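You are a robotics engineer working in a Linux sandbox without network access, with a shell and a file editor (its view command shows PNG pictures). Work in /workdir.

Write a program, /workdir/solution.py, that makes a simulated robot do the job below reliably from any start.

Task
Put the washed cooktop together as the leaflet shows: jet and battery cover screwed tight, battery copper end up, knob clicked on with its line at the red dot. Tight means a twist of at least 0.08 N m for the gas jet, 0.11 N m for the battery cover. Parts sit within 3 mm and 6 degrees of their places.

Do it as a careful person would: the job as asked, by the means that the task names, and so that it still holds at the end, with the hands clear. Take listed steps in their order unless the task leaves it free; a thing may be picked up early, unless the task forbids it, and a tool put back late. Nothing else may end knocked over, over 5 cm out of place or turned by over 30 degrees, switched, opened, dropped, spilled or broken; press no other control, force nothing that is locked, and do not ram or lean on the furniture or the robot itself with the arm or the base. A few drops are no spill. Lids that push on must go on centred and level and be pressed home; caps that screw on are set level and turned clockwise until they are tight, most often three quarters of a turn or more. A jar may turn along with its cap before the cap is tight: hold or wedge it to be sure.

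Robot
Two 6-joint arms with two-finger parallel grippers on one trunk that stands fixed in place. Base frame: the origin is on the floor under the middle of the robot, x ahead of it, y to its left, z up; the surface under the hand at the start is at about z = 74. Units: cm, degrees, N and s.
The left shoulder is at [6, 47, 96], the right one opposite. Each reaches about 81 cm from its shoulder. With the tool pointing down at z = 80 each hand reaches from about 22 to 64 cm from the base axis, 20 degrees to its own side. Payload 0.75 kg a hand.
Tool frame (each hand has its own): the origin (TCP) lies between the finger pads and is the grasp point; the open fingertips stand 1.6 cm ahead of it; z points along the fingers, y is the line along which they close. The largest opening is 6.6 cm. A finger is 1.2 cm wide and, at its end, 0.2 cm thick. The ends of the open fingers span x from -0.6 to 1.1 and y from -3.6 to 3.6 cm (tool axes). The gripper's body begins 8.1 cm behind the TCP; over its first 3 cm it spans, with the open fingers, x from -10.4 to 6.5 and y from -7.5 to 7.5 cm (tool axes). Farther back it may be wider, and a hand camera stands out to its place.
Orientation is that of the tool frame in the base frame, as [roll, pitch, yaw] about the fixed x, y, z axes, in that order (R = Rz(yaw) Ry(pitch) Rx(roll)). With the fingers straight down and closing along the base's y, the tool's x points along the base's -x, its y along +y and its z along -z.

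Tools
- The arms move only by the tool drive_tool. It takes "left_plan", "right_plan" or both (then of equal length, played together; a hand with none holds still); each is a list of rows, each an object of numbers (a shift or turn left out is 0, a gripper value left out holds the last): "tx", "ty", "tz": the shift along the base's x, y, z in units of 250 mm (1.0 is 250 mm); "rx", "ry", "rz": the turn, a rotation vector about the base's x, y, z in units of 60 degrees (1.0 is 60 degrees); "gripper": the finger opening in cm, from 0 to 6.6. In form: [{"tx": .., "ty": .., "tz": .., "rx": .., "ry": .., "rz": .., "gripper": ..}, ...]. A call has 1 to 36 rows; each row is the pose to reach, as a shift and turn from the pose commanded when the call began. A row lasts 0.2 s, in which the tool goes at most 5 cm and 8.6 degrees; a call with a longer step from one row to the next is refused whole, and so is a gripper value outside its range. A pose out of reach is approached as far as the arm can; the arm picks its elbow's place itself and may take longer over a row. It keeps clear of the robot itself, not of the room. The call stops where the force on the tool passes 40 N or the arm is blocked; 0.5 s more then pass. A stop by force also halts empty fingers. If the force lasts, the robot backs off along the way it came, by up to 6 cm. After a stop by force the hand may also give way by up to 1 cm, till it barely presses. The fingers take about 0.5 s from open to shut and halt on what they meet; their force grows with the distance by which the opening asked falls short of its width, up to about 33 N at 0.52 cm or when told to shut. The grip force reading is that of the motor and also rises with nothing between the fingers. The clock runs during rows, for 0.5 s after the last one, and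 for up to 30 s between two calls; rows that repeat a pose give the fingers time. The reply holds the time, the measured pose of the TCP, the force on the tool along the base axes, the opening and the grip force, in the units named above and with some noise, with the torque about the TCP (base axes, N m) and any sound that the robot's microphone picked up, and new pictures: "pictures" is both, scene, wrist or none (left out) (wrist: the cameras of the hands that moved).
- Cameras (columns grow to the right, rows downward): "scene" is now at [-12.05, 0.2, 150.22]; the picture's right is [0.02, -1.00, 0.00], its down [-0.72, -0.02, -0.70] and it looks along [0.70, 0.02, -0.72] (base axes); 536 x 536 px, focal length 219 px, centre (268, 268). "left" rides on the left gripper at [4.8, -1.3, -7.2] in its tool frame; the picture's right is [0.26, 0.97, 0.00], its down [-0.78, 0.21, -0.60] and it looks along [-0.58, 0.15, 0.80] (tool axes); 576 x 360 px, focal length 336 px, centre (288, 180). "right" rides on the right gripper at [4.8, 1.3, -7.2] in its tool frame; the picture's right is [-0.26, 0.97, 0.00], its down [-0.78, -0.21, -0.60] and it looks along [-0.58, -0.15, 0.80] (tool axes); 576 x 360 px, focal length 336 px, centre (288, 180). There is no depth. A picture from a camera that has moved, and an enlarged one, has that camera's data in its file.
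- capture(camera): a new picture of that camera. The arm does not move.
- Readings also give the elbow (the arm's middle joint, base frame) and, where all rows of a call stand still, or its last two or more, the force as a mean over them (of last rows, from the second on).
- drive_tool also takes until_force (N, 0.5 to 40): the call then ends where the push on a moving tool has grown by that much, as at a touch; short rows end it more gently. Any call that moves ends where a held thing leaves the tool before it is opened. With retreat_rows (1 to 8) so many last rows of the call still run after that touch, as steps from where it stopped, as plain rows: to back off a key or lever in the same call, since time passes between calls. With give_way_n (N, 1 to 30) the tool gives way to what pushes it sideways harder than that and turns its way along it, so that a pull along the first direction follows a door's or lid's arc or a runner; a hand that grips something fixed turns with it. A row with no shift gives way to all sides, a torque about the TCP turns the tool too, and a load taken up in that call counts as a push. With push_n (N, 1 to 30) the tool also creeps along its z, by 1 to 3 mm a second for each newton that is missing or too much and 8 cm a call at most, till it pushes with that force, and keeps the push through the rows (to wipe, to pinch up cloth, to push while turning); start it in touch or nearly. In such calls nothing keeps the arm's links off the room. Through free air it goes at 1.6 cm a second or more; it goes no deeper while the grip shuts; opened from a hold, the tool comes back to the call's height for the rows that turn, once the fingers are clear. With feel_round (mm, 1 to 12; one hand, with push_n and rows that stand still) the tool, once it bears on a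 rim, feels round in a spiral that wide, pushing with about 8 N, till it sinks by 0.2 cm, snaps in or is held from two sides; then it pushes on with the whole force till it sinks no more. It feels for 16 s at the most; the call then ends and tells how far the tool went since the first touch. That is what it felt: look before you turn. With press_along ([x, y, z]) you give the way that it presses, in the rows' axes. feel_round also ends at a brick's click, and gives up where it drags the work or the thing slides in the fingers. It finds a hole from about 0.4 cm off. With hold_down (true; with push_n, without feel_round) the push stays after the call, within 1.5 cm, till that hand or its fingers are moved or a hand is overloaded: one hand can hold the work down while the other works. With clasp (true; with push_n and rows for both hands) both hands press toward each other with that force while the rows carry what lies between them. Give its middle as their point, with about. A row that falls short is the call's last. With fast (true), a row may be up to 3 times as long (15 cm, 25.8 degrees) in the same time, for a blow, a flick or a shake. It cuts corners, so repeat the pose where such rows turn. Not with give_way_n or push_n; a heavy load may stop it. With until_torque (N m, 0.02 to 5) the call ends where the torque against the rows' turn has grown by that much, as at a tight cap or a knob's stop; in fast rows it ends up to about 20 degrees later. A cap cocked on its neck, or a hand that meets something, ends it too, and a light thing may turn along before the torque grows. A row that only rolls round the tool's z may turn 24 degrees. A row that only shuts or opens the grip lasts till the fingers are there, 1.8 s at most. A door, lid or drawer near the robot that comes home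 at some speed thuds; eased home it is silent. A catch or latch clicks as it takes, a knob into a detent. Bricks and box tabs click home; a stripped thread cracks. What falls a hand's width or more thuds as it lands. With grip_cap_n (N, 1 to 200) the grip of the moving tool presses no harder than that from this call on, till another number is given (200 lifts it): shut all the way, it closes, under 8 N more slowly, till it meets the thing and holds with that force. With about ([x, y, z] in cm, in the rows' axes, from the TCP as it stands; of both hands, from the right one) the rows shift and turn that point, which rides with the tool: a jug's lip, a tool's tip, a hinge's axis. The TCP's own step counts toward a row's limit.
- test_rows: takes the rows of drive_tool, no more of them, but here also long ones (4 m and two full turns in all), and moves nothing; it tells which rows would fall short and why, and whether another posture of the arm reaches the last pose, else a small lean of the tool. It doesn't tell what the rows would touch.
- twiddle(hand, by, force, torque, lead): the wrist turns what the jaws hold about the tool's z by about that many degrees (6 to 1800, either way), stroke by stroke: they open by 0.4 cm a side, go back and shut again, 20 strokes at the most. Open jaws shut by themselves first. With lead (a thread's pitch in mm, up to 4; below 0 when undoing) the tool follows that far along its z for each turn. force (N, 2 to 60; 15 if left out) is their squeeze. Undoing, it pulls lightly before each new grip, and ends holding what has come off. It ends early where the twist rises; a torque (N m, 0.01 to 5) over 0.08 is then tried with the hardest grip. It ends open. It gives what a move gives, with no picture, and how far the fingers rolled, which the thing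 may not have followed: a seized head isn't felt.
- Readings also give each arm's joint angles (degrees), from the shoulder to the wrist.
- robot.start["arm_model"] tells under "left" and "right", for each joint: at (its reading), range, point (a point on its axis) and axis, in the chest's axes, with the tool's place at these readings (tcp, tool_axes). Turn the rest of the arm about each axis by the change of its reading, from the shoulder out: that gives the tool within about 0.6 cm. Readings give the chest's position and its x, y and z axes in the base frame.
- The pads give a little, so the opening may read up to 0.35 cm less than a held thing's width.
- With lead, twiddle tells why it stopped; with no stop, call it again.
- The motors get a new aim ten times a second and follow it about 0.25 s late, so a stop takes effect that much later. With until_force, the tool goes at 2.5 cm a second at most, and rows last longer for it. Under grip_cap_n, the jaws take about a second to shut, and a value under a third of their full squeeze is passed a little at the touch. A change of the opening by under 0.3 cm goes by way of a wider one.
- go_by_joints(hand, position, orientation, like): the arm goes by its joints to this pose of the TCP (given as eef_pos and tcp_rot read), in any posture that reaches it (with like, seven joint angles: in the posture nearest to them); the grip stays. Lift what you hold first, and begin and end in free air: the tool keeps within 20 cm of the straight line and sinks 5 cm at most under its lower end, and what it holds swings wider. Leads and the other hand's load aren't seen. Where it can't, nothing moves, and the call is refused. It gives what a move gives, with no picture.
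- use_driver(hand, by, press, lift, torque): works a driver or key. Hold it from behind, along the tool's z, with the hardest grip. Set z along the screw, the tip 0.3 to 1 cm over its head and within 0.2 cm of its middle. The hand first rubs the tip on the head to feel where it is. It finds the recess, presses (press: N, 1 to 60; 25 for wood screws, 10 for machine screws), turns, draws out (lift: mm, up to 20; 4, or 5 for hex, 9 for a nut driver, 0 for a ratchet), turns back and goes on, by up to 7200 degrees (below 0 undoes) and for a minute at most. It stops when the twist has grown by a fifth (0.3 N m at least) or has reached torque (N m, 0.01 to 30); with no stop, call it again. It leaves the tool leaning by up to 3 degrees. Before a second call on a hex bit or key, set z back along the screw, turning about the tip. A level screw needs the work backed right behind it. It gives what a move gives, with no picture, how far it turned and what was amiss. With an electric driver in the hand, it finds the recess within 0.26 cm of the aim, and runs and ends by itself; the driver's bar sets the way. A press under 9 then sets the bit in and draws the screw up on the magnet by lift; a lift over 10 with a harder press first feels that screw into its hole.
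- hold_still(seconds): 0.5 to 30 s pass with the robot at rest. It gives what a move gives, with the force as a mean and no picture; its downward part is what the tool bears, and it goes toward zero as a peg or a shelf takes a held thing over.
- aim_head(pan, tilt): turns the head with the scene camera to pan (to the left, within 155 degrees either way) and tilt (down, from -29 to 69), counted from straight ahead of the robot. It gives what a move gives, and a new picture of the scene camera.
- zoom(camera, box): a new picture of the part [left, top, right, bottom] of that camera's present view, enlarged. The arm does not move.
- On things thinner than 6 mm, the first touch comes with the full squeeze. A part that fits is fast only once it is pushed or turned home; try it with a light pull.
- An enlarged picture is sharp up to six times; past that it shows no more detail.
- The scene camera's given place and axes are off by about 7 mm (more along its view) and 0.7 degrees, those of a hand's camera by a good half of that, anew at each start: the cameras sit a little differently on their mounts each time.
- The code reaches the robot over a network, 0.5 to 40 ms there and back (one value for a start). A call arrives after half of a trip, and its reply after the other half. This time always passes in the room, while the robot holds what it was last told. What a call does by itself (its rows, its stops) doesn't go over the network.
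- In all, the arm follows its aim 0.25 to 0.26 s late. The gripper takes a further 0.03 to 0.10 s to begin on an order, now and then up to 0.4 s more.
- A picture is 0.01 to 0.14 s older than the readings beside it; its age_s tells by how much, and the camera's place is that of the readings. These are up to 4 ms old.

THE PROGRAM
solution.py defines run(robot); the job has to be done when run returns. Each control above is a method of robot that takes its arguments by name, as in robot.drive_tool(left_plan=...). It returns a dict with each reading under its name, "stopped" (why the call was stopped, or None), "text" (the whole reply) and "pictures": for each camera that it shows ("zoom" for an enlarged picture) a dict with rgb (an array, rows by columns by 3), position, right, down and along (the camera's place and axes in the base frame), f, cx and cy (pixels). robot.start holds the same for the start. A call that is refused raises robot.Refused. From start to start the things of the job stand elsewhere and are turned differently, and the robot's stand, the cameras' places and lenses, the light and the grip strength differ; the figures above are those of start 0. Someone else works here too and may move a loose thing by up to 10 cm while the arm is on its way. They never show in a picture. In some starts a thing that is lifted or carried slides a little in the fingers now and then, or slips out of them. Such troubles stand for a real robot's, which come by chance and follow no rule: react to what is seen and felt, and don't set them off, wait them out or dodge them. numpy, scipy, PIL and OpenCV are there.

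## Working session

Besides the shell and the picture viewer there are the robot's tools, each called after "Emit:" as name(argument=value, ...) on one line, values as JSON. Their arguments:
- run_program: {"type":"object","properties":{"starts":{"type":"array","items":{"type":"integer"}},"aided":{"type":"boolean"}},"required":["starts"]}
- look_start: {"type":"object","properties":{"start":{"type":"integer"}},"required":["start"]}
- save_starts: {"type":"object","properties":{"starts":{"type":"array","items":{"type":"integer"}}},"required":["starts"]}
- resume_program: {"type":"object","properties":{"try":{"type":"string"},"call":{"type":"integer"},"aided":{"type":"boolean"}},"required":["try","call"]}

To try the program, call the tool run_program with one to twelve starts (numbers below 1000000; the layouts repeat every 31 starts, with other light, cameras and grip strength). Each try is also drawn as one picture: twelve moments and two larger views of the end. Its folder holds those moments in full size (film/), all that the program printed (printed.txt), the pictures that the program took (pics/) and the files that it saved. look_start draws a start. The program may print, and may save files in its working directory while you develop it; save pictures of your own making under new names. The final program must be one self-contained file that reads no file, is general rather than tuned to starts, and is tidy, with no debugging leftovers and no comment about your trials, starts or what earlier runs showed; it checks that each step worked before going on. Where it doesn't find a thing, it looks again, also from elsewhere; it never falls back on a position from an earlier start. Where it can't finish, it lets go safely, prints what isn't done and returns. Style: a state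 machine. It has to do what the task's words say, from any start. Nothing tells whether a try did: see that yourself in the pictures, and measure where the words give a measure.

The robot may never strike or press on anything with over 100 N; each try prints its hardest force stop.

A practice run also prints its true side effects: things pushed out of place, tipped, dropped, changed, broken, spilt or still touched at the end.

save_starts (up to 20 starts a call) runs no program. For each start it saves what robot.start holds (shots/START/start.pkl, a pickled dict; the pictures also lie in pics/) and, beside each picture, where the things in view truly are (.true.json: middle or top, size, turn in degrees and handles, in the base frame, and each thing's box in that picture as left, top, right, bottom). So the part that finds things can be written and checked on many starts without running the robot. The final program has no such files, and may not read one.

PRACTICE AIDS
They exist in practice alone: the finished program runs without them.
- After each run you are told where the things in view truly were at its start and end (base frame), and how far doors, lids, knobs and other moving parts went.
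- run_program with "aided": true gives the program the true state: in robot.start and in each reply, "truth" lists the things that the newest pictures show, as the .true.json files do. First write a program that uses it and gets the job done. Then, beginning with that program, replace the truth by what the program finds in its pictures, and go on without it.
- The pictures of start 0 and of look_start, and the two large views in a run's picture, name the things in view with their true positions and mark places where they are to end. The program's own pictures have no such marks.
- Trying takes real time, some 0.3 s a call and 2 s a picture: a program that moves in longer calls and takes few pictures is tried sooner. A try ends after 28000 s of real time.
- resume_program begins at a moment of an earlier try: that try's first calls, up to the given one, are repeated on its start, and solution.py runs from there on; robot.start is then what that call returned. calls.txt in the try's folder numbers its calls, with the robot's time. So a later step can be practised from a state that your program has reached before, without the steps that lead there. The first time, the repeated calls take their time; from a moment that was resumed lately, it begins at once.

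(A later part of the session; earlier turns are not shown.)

```bash
cd /workdir; grep -m1 "truth sample" runs/025_start109/trace.txt | cut -c1-500; for s in 109 113 26; do echo == $s; grep "GAUGE" runs/025_start$s/trace.txt | cut -c14-190; done; grep -v "  reg " runs/025_start10/trace.txt | head -16 | cut -c1-420
```

```text
 242.9 truth sample [{'name': 'single-burner cooktop', 'centre': [52.0, -1.5, 78.3], 'size': [25.0, 31.9, 8.6], 'yaw': -90.0, 'tilt': 0, 'foot_top_z': [74.0, 82.6]}, {'name': 'drip guard', 'centre': [48.8, 35.1, 75.2], 'size': [14.4, 14.4, 1.7], 'yaw': 90.0, 'tilt': 0, 'foot_top_z': [74.4, 76.1]}, {'name': 'burner cup', 'centre': [44.6, 22.4, 76.3], 'size': [5.8, 5.8, 3.8], 'yaw': 5.0, 'tilt': 0, 'foot_top_z': [74.4, 78.2]}, {'name': 'flame ring', 'centre': [61.8, 23.8, 75.1], 'size': [5.8, 5.8,
== 109
limit 0.04 per 5 dz 0.0 -> slip 70 total 140 t0 -0.23 tz 0.19 about axis 0.22 w 1.68 before [('single-', None), ('gas jet', None), ('cooktop', None)]
limit 0.06 per 5 dz 0.0 -> slip 70 total 210 t0 0.02 tz 0.18 about axis 0.23 w 1.68 before [('single-', None), ('gas jet', None), ('cooktop', None)]
limit 0.08 per 5 dz 0.0 -> slip 70 total 281 t0 0.12 tz 0.2 about axis 0.25 w 1.68 before [('single-', None), ('gas jet', None), ('cooktop', None)]
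limit 0.1 per 5 dz 0.0 -> slip 70 total 352 t0 0.0 tz 0.16 about axis 0.19 w 1.7 before [('single-', None), ('gas jet', None), ('cooktop', None)]
limit 0.04 per 5 dz 0.0 -> slip 70 total 422 t0 -0.14 tz 0.16 about axis 0.18 w 1.68 before [('single-', None), ('gas jet', None), ('cooktop', None)]
limit 0.06 per 5 dz 0.0 -> slip 70 total 493 t0 0.0 tz 0.12 about axis 0.14 w 1.68 before [('single-', None), ('gas jet', None), ('cooktop', None)]
limit 0.08 per 5 dz 0.0 -> slip 69 total 562 t0 -0.08 tz 0.16 about axis 0.18 w 1.7 before [('single-', None), ('gas jet', None), ('cooktop', None)]
limit 0.1 per 5 dz 0.0 -> slip 70 total 633 t0 0.04 tz 0.19 about axis 0.22 w 1.68 before [('single-', None), ('gas jet', None), ('cooktop', None)]
limit 0.04 per 5 dz 0.0 -> slip 70 total 703 t0 -0.23 tz 0.13 about axis 0.15 w 1.68 before [('single-', None), ('gas jet', None), ('cooktop', None)]
limit 0.06 per 5 dz 0.0 -> slip 69 total 773 t0 -0.17 tz 0.16 about axis 0.18 w 1.7 before [('single-', None), ('gas jet', None), ('cooktop', None)]
limit 0.08 per 5 dz 0.0 -> slip 69 total 843 t0 -0.06 tz 0.14 about axis 0.15 w 1.68 before [('single-', None), ('gas jet', None), ('cooktop', None)]
limit 0.1 per 5 dz 0.0 -> slip 69 total 912 t0 -0.26 tz 0.15 about axis 0.18 w 1.68 before [('single-', None), ('gas jet', None), ('cooktop', None)]
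limit 0.04 per 5 dz 0.0 -> slip 70 total 983 t0 -0.18 tz 0.16 about axis 0.18 w 1.7 before [('single-', None), ('gas jet', None), ('cooktop', None)]
limit 0.13 per 5 dz 0.0 -> slip 70 total 1053 t0 -0.2 tz 0.12 about axis 0.14 w 1.68 before [('single-', None), ('gas jet', None), ('cooktop', None)]
limit 0.13 per 5 dz 0.0 -> slip 69 total 1122 t0 0.2 tz 0.33 about axis 0.38 w 1.68 before [('single-', None), ('gas jet', None), ('cooktop', None)]
limit 0.13 per 5 dz 0.0 -> STOP 33 total 1156 t0 0.0 tz -0.1 about axis -0.11 w 1.68 before [('single-', None), ('gas jet', None), ('cooktop', None)]
limit 0.13 per 5 dz 0.0 -> slip 70 total 1226 t0 0.18 tz 0.28 about axis 0.32 w 1.68 before [('single-', None), ('gas jet', None), ('cooktop', None)]
limit 0.06 per 5 dz 0.0 -> STOP 28 total 1255 t0 -0.15 tz -0.19 about axis -0.2 w 1.68 before [('single-', None), ('gas jet', None), ('cooktop', None)]
limit 0.08 per 5 dz 0.0 -> STOP 34 total 1290 t0 -0.19 tz -0.12 about axis -0.13 w 1.68 before [('single-', None), ('gas jet', None), ('cooktop', None)]
limit 0.1 per 5 dz 0.0 -> STOP 30 total 1321 t0 -0.12 tz -0.11 about axis -0.13 w 1.68 before [('single-', None), ('gas jet', None), ('cooktop', None)]
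limit 0.12 per 5 dz 0.0 -> STOP 33 total 1354 t0 -0.01 tz -0.08 about axis -0.08 w 1.68 before [('single-', None), ('gas jet', None), ('cooktop', None)]
limit 0.14 per 5 dz 0.0 -> slip 69 total 1424 t0 0.3 tz 0.32 about axis 0.36 w 1.68 before [('single-', None), ('gas jet', None), ('cooktop', None)]
limit 0.17 per 5 dz 0.0 -> STOP 35 total 1459 t0 -0.07 tz -0.08 about axis -0.09 w 1.68 before [('single-', None), ('gas jet', None), ('cooktop', None)]
limit 0.06 per 5 dz 0.0 -> slip 69 total 1529 t0 0.2 tz 0.3 about axis 0.37 w 1.68 before [('single-', None), ('gas jet', None), ('cooktop', None)]
limit 0.08 per 5 dz 0.0 -> slip 70 total 1599 t0 0.21 tz 0.32 about axis 0.38 w 1.68 before [('single-', None), ('gas jet', None), ('cooktop', None)]
limit 0.1 per 5 dz 0.0 -> STOP 30 total 1629 t0 -0.17 tz -0.13 about axis -0.14 w 1.68 before [('single-', None), ('gas jet', None), ('cooktop', None)]
limit 0.12 per 5 dz 0.0 -> STOP 34 total 1664 t0 0.05 tz -0.04 about axis -0.05 w 1.68 before [('single-', None), ('gas jet', None), ('cooktop', None)]
limit 0.14 per 5 dz 0.0 -> STOP 34 total 1699 t0 -0.1 tz -0.08 about axis -0.08 w 1.68 before [('single-', None), ('gas jet', None), ('cooktop', None)]
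limit 0.17 per 5 dz 0.0 -> STOP 33 total 1733 t0 0.0 tz -0.05 about axis -0.05 w 1.68 before [('single-', None), ('gas jet', None), ('cooktop', None)]
limit 0.1 per 8 dz 0 -> slip 70 total 1803 t0 0.21 tz 0.28 about axis 0.3 w 1.68 before [('single-', None), ('gas jet', None), ('cooktop', None)]
limit 0.13 per 8 dz 0 -> slip 69 total 1873 t0 0.21 tz 0.32 about axis 0.36 w 1.68 before [('single-', None), ('gas jet', None), ('cooktop', None)]
limit 0.17 per 8 dz 0 -> slip 69 total 1942 t0 -0.26 tz 0.33 about axis 0.38 w 1.68 before [('single-', None), ('gas jet', None), ('cooktop', None)]
limit 0.1 per 2 dz 0 -> STOP 4 total 1946 t0 -0.21 tz -0.22 about axis -0.22 w 1.68 before [('single-', None), ('gas jet', None), ('cooktop', None)]
limit 0.13 per 2 dz 0 -> slip 55 total 2002 t0 0.24 tz 0.3 about axis 0.35 w 1.68 before [('single-', None), ('gas jet', None), ('cooktop', None)]
limit 0.17 per 2 dz 0 -> slip 56 total 2059 t0 0.22 tz 0.24 about axis 0.27 w 1.68 before [('single-', None), ('gas jet', None), ('cooktop', None)]
limit 0.1 per 5 dz -0.3 -> STOP 13 total 2072 t0 -0.25 tz -0.23 about axis -0.25 w 1.7 before [('single-', None), ('gas jet', None), ('cooktop', None)]
limit 0.13 per 5 dz -0.3 -> slip 69 total 2141 t0 0.03 tz 0.37 about axis 0.43 w 1.68 before [('single-', None), ('gas jet', None), ('cooktop', None)]
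limit 0.17 per 5 dz -0.3 -> slip 69 total 2211 t0 0.23 tz 0.35 about axis 0.39 w 1.68 before [('single-', None), ('gas jet', None), ('cooktop', None)]
limit 0.1 per 5 dz 0.2 -> STOP 31 total 2242 t0 -0.12 tz -0.12 about axis -0.13 w 1.68 before [('single-', None), ('gas jet', None), ('cooktop', None)]
limit 0.13 per 5 dz 0.2 -> slip 69 total 2312 t0 0.21 tz 0.29 about axis 0.35 w 1.68 before [('single-', None), ('gas jet', None), ('cooktop', None)]
limit 0.17 per 5 dz 0.2 -> slip 70 total 2382 t0 -0.13 tz 0.29 about axis 0.34 w 1.68 before [('single-', None), ('gas jet', None), ('cooktop', None)]
== 113
limit 0.04 per 5 dz 0.0 -> slip 110 total 231 t0 -0.02 tz 0.1 about axis 0.13 w 1.72 before [('single-', None), ('gas jet', None), ('cooktop', None)]
limit 0.06 per 5 dz 0.0 -> slip 110 total 341 t0 0.05 tz 0.09 about axis 0.12 w 1.7 before [('single-', None), ('gas jet', None), ('cooktop', None)]
limit 0.08 per 5 dz 0.0 -> slip 110 total 452 t0 -0.13 tz 0.11 about axis 0.14 w 1.68 before [('single-', None), ('gas jet', None), ('cooktop', None)]
limit 0.1 per 5 dz 0.0 -> slip 110 total 563 t0 0.19 tz 0.1 about axis 0.14 w 1.7 before [('single-', None), ('gas jet', None), ('cooktop', None)]
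limit 0.04 per 5 dz 0.0 -> slip 110 total 673 t0 -0.07 tz 0.14 about axis 0.17 w 1.7 before [('single-', None), ('gas jet', None), ('cooktop', None)]
limit 0.06 per 5 dz 0.0 -> slip 110 total 784 t0 0.03 tz 0.09 about axis 0.12 w 1.68 before [('single-', None), ('gas jet', None), ('cooktop', None)]
limit 0.08 per 5 dz 0.0 -> slip 110 total 894 t0 -0.12 tz 0.13 about axis 0.13 w 1.68 before [('single-', None), ('gas jet', None), ('cooktop', None)]
limit 0.1 per 5 dz 0.0 -> slip 110 total 1005 t0 0.0 tz 0.16 about axis 0.16 w 1.7 before [('single-', None), ('gas jet', None), ('cooktop', None)]
limit 0.13 per 5 dz 0.0 -> slip 108 total 1114 t0 0.02 tz 0.27 about axis 0.3 w 1.68 before [('single-', None), ('gas jet', None), ('cooktop', None)]
limit 0.13 per 5 dz 0.0 -> STOP 49 total 1163 t0 -0.17 tz -0.06 about axis -0.06 w 1.68 before [('single-', None), ('gas jet', None), ('cooktop', None)]
limit 0.13 per 5 dz 0.0 -> STOP 19 total 1183 t0 -0.14 tz -0.15 about axis -0.15 w 1.68 before [('single-', None), ('gas jet', None), ('cooktop', None)]
limit 0.13 per 5 dz 0.0 -> slip 109 total 1292 t0 0.2 tz 0.36 about axis 0.34 w 1.68 before [('single-', None), ('gas jet', None), ('cooktop', None)]
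limit 0.06 per 5 dz 0.0 -> STOP 13 total 1306 t0 -0.09 tz -0.23 about axis -0.24 w 1.68 before [('single-', None), ('gas jet', None), ('cooktop', None)]
limit 0.08 per 5 dz 0.0 -> slip 109 total 1415 t0 0.12 tz 0.28 about axis 0.33 w 1.68 before [('single-', None), ('gas jet', None), ('cooktop', None)]
limit 0.1 per 5 dz 0.0 -> STOP 16 total 1432 t0 -0.11 tz -0.14 about axis -0.15 w 1.68 before [('single-', None), ('gas jet', None), ('cooktop', None)]
limit 0.12 per 5 dz 0.0 -> STOP 17 total 1450 t0 -0.07 tz -0.15 about axis -0.16 w 1.68 before [('single-', None), ('gas jet', None), ('cooktop', None)]
limit 0.14 per 5 dz 0.0 -> STOP 20 total 1470 t0 -0.07 tz -0.12 about axis -0.12 w 1.68 before [('single-', None), ('gas jet', None), ('cooktop', None)]
limit 0.17 per 5 dz 0.0 -> STOP 21 total 1491 t0 -0.15 tz -0.09 about axis -0.1 w 1.68 before [('single-', None), ('gas jet', None), ('cooktop', None)]
limit 0.06 per 5 dz 0.0 -> slip 109 total 1601 t0 0.15 tz 0.21 about axis 0.22 w 1.68 before [('single-', None), ('gas jet', None), ('cooktop', None)]
limit 0.08 per 5 dz 0.0 -> slip 109 total 1711 t0 0.16 tz 0.32 about axis 0.3 w 1.68 before [('single-', None), ('gas jet', None), ('cooktop', None)]
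limit 0.1 per 5 dz 0.0 -> STOP 16 total 1727 t0 -0.14 tz -0.14 about axis -0.15 w 1.68 before [('single-', None), ('gas jet', None), ('cooktop', None)]
limit 0.12 per 5 dz 0.0 -> slip 108 total 1836 t0 0.11 tz 0.24 about axis 0.3 w 1.68 before [('single-', None), ('gas jet', None), ('cooktop', None)]
limit 0.14 per 5 dz 0.0 -> STOP 19 total 1856 t0 -0.01 tz -0.08 about axis -0.08 w 1.68 before [('single-', None), ('gas jet', None), ('cooktop', None)]
limit 0.17 per 5 dz 0.0 -> STOP 21 total 1877 t0 -0.12 tz -0.11 about axis -0.12 w 1.68 before [('single-', None), ('gas jet', None), ('cooktop', None)]
limit 0.1 per 8 dz 0 -> slip 108 total 1986 t0 0.13 tz 0.21 about axis 0.29 w 1.68 before [('single-', None), ('gas jet', None), ('cooktop', None)]
limit 0.13 per 8 dz 0 -> slip 109 total 2095 t0 0.04 tz 0.26 about axis 0.27 w 1.68 before [('single-', None), ('gas jet', None), ('cooktop', None)]
limit 0.17 per 8 dz 0 -> slip 109 total 2205 t0 -0.09 tz 0.26 about axis 0.25 w 1.68 before [('single-', None), ('gas jet', None), ('cooktop', None)]
limit 0.1 per 2 dz 0 -> STOP 1 total 2206 t0 -0.08 tz -0.18 about axis -0.2 w 1.7 before [('single-', None), ('gas jet', None), ('cooktop', None)]
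limit 0.13 per 2 dz 0 -> slip 55 total 2261 t0 0.11 tz 0.08 about axis 0.08 w 1.7 before [('single-', None), ('gas jet', None), ('cooktop', None)]
limit 0.17 per 2 dz 0 -> STOP 13 total 2275 t0 -0.13 tz -0.17 about axis -0.18 w 1.68 before [('single-', None), ('gas jet', None), ('cooktop', None)]
limit 0.1 per 5 dz -0.3 -> STOP 14 total 2290 t0 -0.14 tz -0.24 about axis -0.25 w 1.68 before [('single-', None), ('gas jet', None), ('cooktop', None)]
limit 0.13 per 5 dz -0.3 -> STOP 22 total 2312 t0 -0.11 tz -0.17 about axis -0.17 w 1.68 before [('single-', None), ('gas jet', None), ('cooktop', None)]
limit 0.17 per 5 dz -0.3 -> STOP 21 total 2334 t0 -0.08 tz -0.1 about axis -0.1 w 1.68 before [('single-', None), ('gas jet', None), ('cooktop', None)]
limit 0.1 per 5 dz 0.2 -> slip 109 total 2444 t0 0.16 tz 0.31 about axis 0.29 w 1.68 before [('single-', None), ('gas jet', None), ('cooktop', None)]
limit 0.13 per 5 dz 0.2 -> STOP 20 total 2464 t0 0.08 tz -0.03 about axis -0.04 w 1.68 before [('single-', None), ('gas jet', None), ('cooktop', None)]
limit 0.17 per 5 dz 0.2 -> STOP 21 total 2486 t0 0.04 tz -0.09 about axis -0.09 w 1.68 before [('single-', None), ('gas jet', None), ('cooktop', None)]
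== 26
limit 0.04 per 5 dz 0.0 -> slip 80 total 151 t0 -0.17 tz 0.23 about axis 0.28 w 1.66 before [('single-', None), ('gas jet', None), ('cooktop', None)]
limit 0.06 per 5 dz 0.0 -> slip 80 total 232 t0 -0.02 tz 0.27 about axis 0.35 w 1.66 before [('single-', None), ('gas jet', None), ('cooktop', None)]
limit 0.08 per 5 dz 0.0 -> slip 80 total 312 t0 0.23 tz 0.24 about axis 0.26 w 1.66 before [('single-', None), ('gas jet', None), ('cooktop', None)]
limit 0.1 per 5 dz 0.0 -> slip 79 total 391 t0 -0.18 tz 0.23 about axis 0.26 w 1.66 before [('single-', None), ('gas jet', None), ('cooktop', None)]
limit 0.04 per 5 dz 0.0 -> slip 80 total 472 t0 0.14 tz 0.24 about axis 0.27 w 1.66 before [('single-', None), ('gas jet', None), ('cooktop', None)]
limit 0.06 per 5 dz 0.0 -> slip 80 total 552 t0 -0.17 tz 0.2 about axis 0.23 w 1.66 before [('single-', None), ('gas jet', None), ('cooktop', None)]
limit 0.08 per 5 dz 0.0 -> slip 80 total 632 t0 0.1 tz 0.2 about axis 0.23 w 1.66 before [('single-', None), ('gas jet', None), ('cooktop', None)]
limit 0.1 per 5 dz 0.0 -> slip 80 total 712 t0 -0.19 tz 0.19 about axis 0.2 w 1.7 before [('single-', None), ('gas jet', None), ('cooktop', None)]
limit 0.04 per 5 dz 0.0 -> slip 79 total 792 t0 0.1 tz 0.22 about axis 0.25 w 1.66 before [('single-', None), ('gas jet', None), ('cooktop', None)]
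limit 0.06 per 5 dz 0.0 -> slip 80 total 872 t0 0.03 tz 0.18 about axis 0.19 w 1.66 before [('single-', None), ('gas jet', None), ('cooktop', None)]
limit 0.08 per 5 dz 0.0 -> slip 80 total 952 t0 0.19 tz 0.22 about axis 0.25 w 1.7 before [('single-', None), ('gas jet', None), ('cooktop', None)]
limit 0.1 per 5 dz 0.0 -> slip 79 total 1032 t0 -0.25 tz 0.26 about axis 0.3 w 1.66 before [('single-', None), ('gas jet', None), ('cooktop', None)]
limit 0.13 per 5 dz 0.0 -> slip 78 total 1111 t0 0.12 tz 0.43 about axis 0.49 w 1.66 before [('single-', None), ('gas jet', None), ('cooktop', None)]
limit 0.13 per 5 dz 0.0 -> STOP 12 total 1123 t0 0.1 tz -0.16 about axis -0.18 w 1.66 before [('single-', None), ('gas jet', None), ('cooktop', None)]
limit 0.13 per 5 dz 0.0 -> STOP 11 total 1135 t0 0.05 tz -0.19 about axis -0.21 w 1.66 before [('single-', None), ('gas jet', None), ('cooktop', None)]
limit 0.13 per 5 dz 0.0 -> STOP 2 total 1137 t0 -0.1 tz -0.28 about axis -0.31 w 1.66 before [('single-', None), ('gas jet', None), ('cooktop', None)]
limit 0.13 per 5 dz 0.0 -> STOP 9 total 1147 t0 -0.21 tz -0.21 about axis -0.23 w 1.66 before [('single-', None), ('gas jet', None), ('cooktop', None)]
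limit 0.13 per 5 dz 0.0 -> STOP 11 total 1158 t0 0.02 tz -0.15 about axis -0.17 w 1.66 before [('single-', None), ('gas jet', None), ('cooktop', None)]
limit 0.13 per 5 dz 0.0 -> STOP 9 total 1167 t0 -0.22 tz -0.29 about axis -0.31 w 1.66 before [('single-', None), ('gas jet', None), ('cooktop', None)]
limit 0.13 per 5 dz 0.0 -> STOP 1 total 1169 t0 0.04 tz -0.31 about axis -0.34 w 1.66 before [('single-', None), ('gas jet', None), ('cooktop', None)]
limit 0.13 per 5 dz 0.0 -> STOP 9 total 1179 t0 -0.05 tz -0.25 about axis -0.27 w 1.66 before [('single-', None), ('gas jet', None), ('cooktop', None)]
limit 0.13 per 5 dz 0.0 -> STOP 10 total 1190 t0 0.02 tz -0.22 about axis -0.24 w 1.66 before [('single-', None), ('gas jet', None), ('cooktop', None)]
limit 0.06 per 5 dz 0.0 -> STOP 9 total 1200 t0 -0.31 tz -0.29 about axis -0.33 w 1.66 before [('single-', None), ('gas jet', None), ('cooktop', None)]
limit 0.08 per 5 dz 0.0 -> STOP 9 total 1209 t0 -0.24 tz -0.21 about axis -0.24 w 1.66 before [('single-', None), ('gas jet', None), ('cooktop', None)]
limit 0.1 per 5 dz 0.0 -> STOP 1 total 1211 t0 -0.02 tz -0.23 about axis -0.27 w 1.66 before [('single-', None), ('gas jet', None), ('cooktop', None)]
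limit 0.12 per 5 dz 0.0 -> slip 79 total 1290 t0 0.28 tz 0.45 about axis 0.51 w 1.66 before [('single-', None), ('gas jet', None), ('cooktop', None)]
limit 0.14 per 5 dz 0.0 -> STOP 10 total 1300 t0 -0.15 tz -0.25 about axis -0.27 w 1.66 before [('single-', None), ('gas jet', None), ('cooktop', None)]
limit 0.17 per 5 dz 0.0 -> STOP 11 total 1312 t0 -0.32 tz -0.21 about axis -0.22 w 1.66 before [('single-', None), ('gas jet', None), ('cooktop', None)]
limit 0.06 per 5 dz 0.0 -> STOP 11 total 1324 t0 0.18 tz -0.2 about axis -0.23 w 1.66 before [('single-', None), ('gas jet', None), ('cooktop', None)]
limit 0.08 per 5 dz 0.0 -> slip 79 total 1403 t0 0.24 tz 0.4 about axis 0.44 w 1.66 before [('single-', None), ('gas jet', None), ('cooktop', None)]
limit 0.1 per 5 dz 0.0 -> STOP 10 total 1414 t0 -0.17 tz -0.14 about axis -0.16 w 1.66 before [('single-', None), ('gas jet', None), ('cooktop', None)]
limit 0.12 per 5 dz 0.0 -> STOP 10 total 1424 t0 -0.16 tz -0.31 about axis -0.33 w 1.66 before [('single-', None), ('gas jet', None), ('cooktop', None)]
limit 0.14 per 5 dz 0.0 -> STOP 2 total 1426 t0 -0.14 tz -0.22 about axis -0.25 w 1.66 before [('single-', None), ('gas jet', None), ('cooktop', None)]
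limit 0.17 per 5 dz 0.0 -> slip 79 total 1506 t0 0.26 tz 0.15 about axis 0.14 w 1.66 before [('single-', None), ('gas jet', None), ('cooktop', None)]
limit 0.1 per 8 dz 0 -> STOP 21 total 1527 t0 -0.2 tz -0.23 about axis -0.25 w 1.66 before [('single-', None), ('gas jet', None), ('cooktop', None)]
limit 0.13 per 8 dz 0 -> slip 80 total 1608 t0 0.23 tz 0.38 about axis 0.41 w 1.7 before [('single-', None), ('gas jet', None), ('cooktop', None)]
limit 0.17 per 8 dz 0 -> STOP 33 total 1641 t0 -0.18 tz -0.16 about axis -0.17 w 1.66 before [('single-', None), ('gas jet', None), ('cooktop', None)]
limit 0.1 per 2 dz 0 -> STOP 3 total 1645 t0 -0.27 tz -0.35 about axis -0.39 w 1.66 before [('single-', None), ('gas jet', None), ('cooktop', None)]
limit 0.13 per 2 dz 0 -> STOP 4 total 1649 t0 -0.21 tz -0.38 about axis -0.42 w 1.66 before [('single-', None), ('gas jet', None), ('cooktop', None)]
limit 0.17 per 2 dz 0 -> slip 55 total 1705 t0 0.27 tz 0.25 about axis 0.27 w 1.66 before [('single-', None), ('gas jet', None), ('cooktop', None)]
limit 0.1 per 5 dz -0.3 -> slip 79 total 1785 t0 0.18 tz 0.47 about axis 0.52 w 1.66 before [('single-', None), ('gas jet', None), ('cooktop', None)]
limit 0.13 per 5 dz -0.3 -> STOP 2 total 1788 t0 -0.26 tz -0.24 about axis -0.27 w 1.66 before [('single-', None), ('gas jet', None), ('cooktop', None)]
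limit 0.17 per 5 dz -0.3 -> slip 79 total 1867 t0 0.16 tz 0.42 about axis 0.46 w 1.66 before [('single-', None), ('gas jet', None), ('cooktop', None)]
limit 0.1 per 5 dz 0.2 -> slip 79 total 1947 t0 0.17 tz 0.44 about axis 0.48 w 1.66 before [('single-', None), ('gas jet', None), ('cooktop', None)]
limit 0.13 per 5 dz 0.2 -> STOP 11 total 1958 t0 -0.2 tz -0.19 about axis -0.21 w 1.66 before [('single-', None), ('gas jet', None), ('cooktop', None)]
limit 0.17 per 5 dz 0.2 -> STOP 37 total 1995 t0 -0.02 tz -0.04 about axis -0.05 w 1.66 before [('single-', None), ('gas jet', None), ('cooktop', None)]
   0.0 CALIBRATE gas jet
 121.0   W [54.66 -1.4  80.8  -0.   -0.    1.39]
 121.0   cpu 16.02
 121.0 SURVEY gas jet
 121.0      search jet 0.43 [52.05 21.77 75.4 ]
 121.0      search jet 0.68 [ 49.2  -52.31  75.  ]
 121.0      search jet 0.65 [ 49.18 -52.31  75.  ]
 121.0      search jet 0.43 [51.93 21.71 75.4 ]
 121.0   sought ['jet'] () got ['jet'] cpu 0.8
 121.0   found [('support', [38.4, -25.4, 78.6], 0), ('support', [44.4, -25.4, 78.6], 0), ('support', [50.4, -25.5, 78.6], 0), ('support', [38.3, -38.4, 78.6], 0), ('support', [44.3, -38.4, 78.6], 0), ('jet', [49.2, -52.3, 75.0], 0)] missing [] furn [('tray', [50.9, 33.2]), ('rack_tray', [48.8, -32.3]), ('leaflet', [74.7, -3.5]), ('wall', [71.3, -65.4])]
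 121.0 CHOOSE gas jet
 132.8   snap o001_choose_jet.jpg score 0.47 moved [-0.1  -0.08  0.09  0.83  0.02 -0.  ] at [ 49.1  -52.4   75.09] tilt 0.83
 132.8   snap o002_choose_jet.jpg score 0.5 moved [-0.    0.    0.   -0.07 -0.45 -0.01] at [ 49.09 -52.4   75.1 ] tilt 0.83
 132.8   snap o003_choose_jet.jpg score 0.38 moved [-0.02  0.    0.   -0.34 -0.07  0.53] at [ 49.14 -52.47  75.02] tilt 86.2
 132.8   snap o004_choose_jet.jpg score 0.35 moved [-0.01 -0.07 -0.08  2.66 -0.61 -1.04] at [ 49.05 -52.23  74.83] tilt 143.33
 132.8   snap o005_choose_jet.jpg score 0.53 moved [ 0.01 -0.19 -0.15 -0.19 -0.64 -0.01] at [ 49.09 -52.39  74.7 ] tilt 179.11
```

```bash
cd /workdir && ls && wc -l src/*.py && cat build.sh
```

```text
build.sh
dev
exp
pics
runs
shots
solution.py
src
start0
tab.py
  104 src/a_math.py
  186 src/b_shapes.py
  127 src/c_models.py
  297 src/d_vision.py
  304 src/e_arm.py
   49 src/f_calib.py
  190 src/g_scene.py
  358 src/h_plan.py
  548 src/i_job.py
 2163 total
#!/bin/bash
cd /workdir; cat src/*.py "$@" > solution.py; python3 -c "import ast;ast.parse(open('/workdir/solution.py').read())"; wc -l solution.py
```

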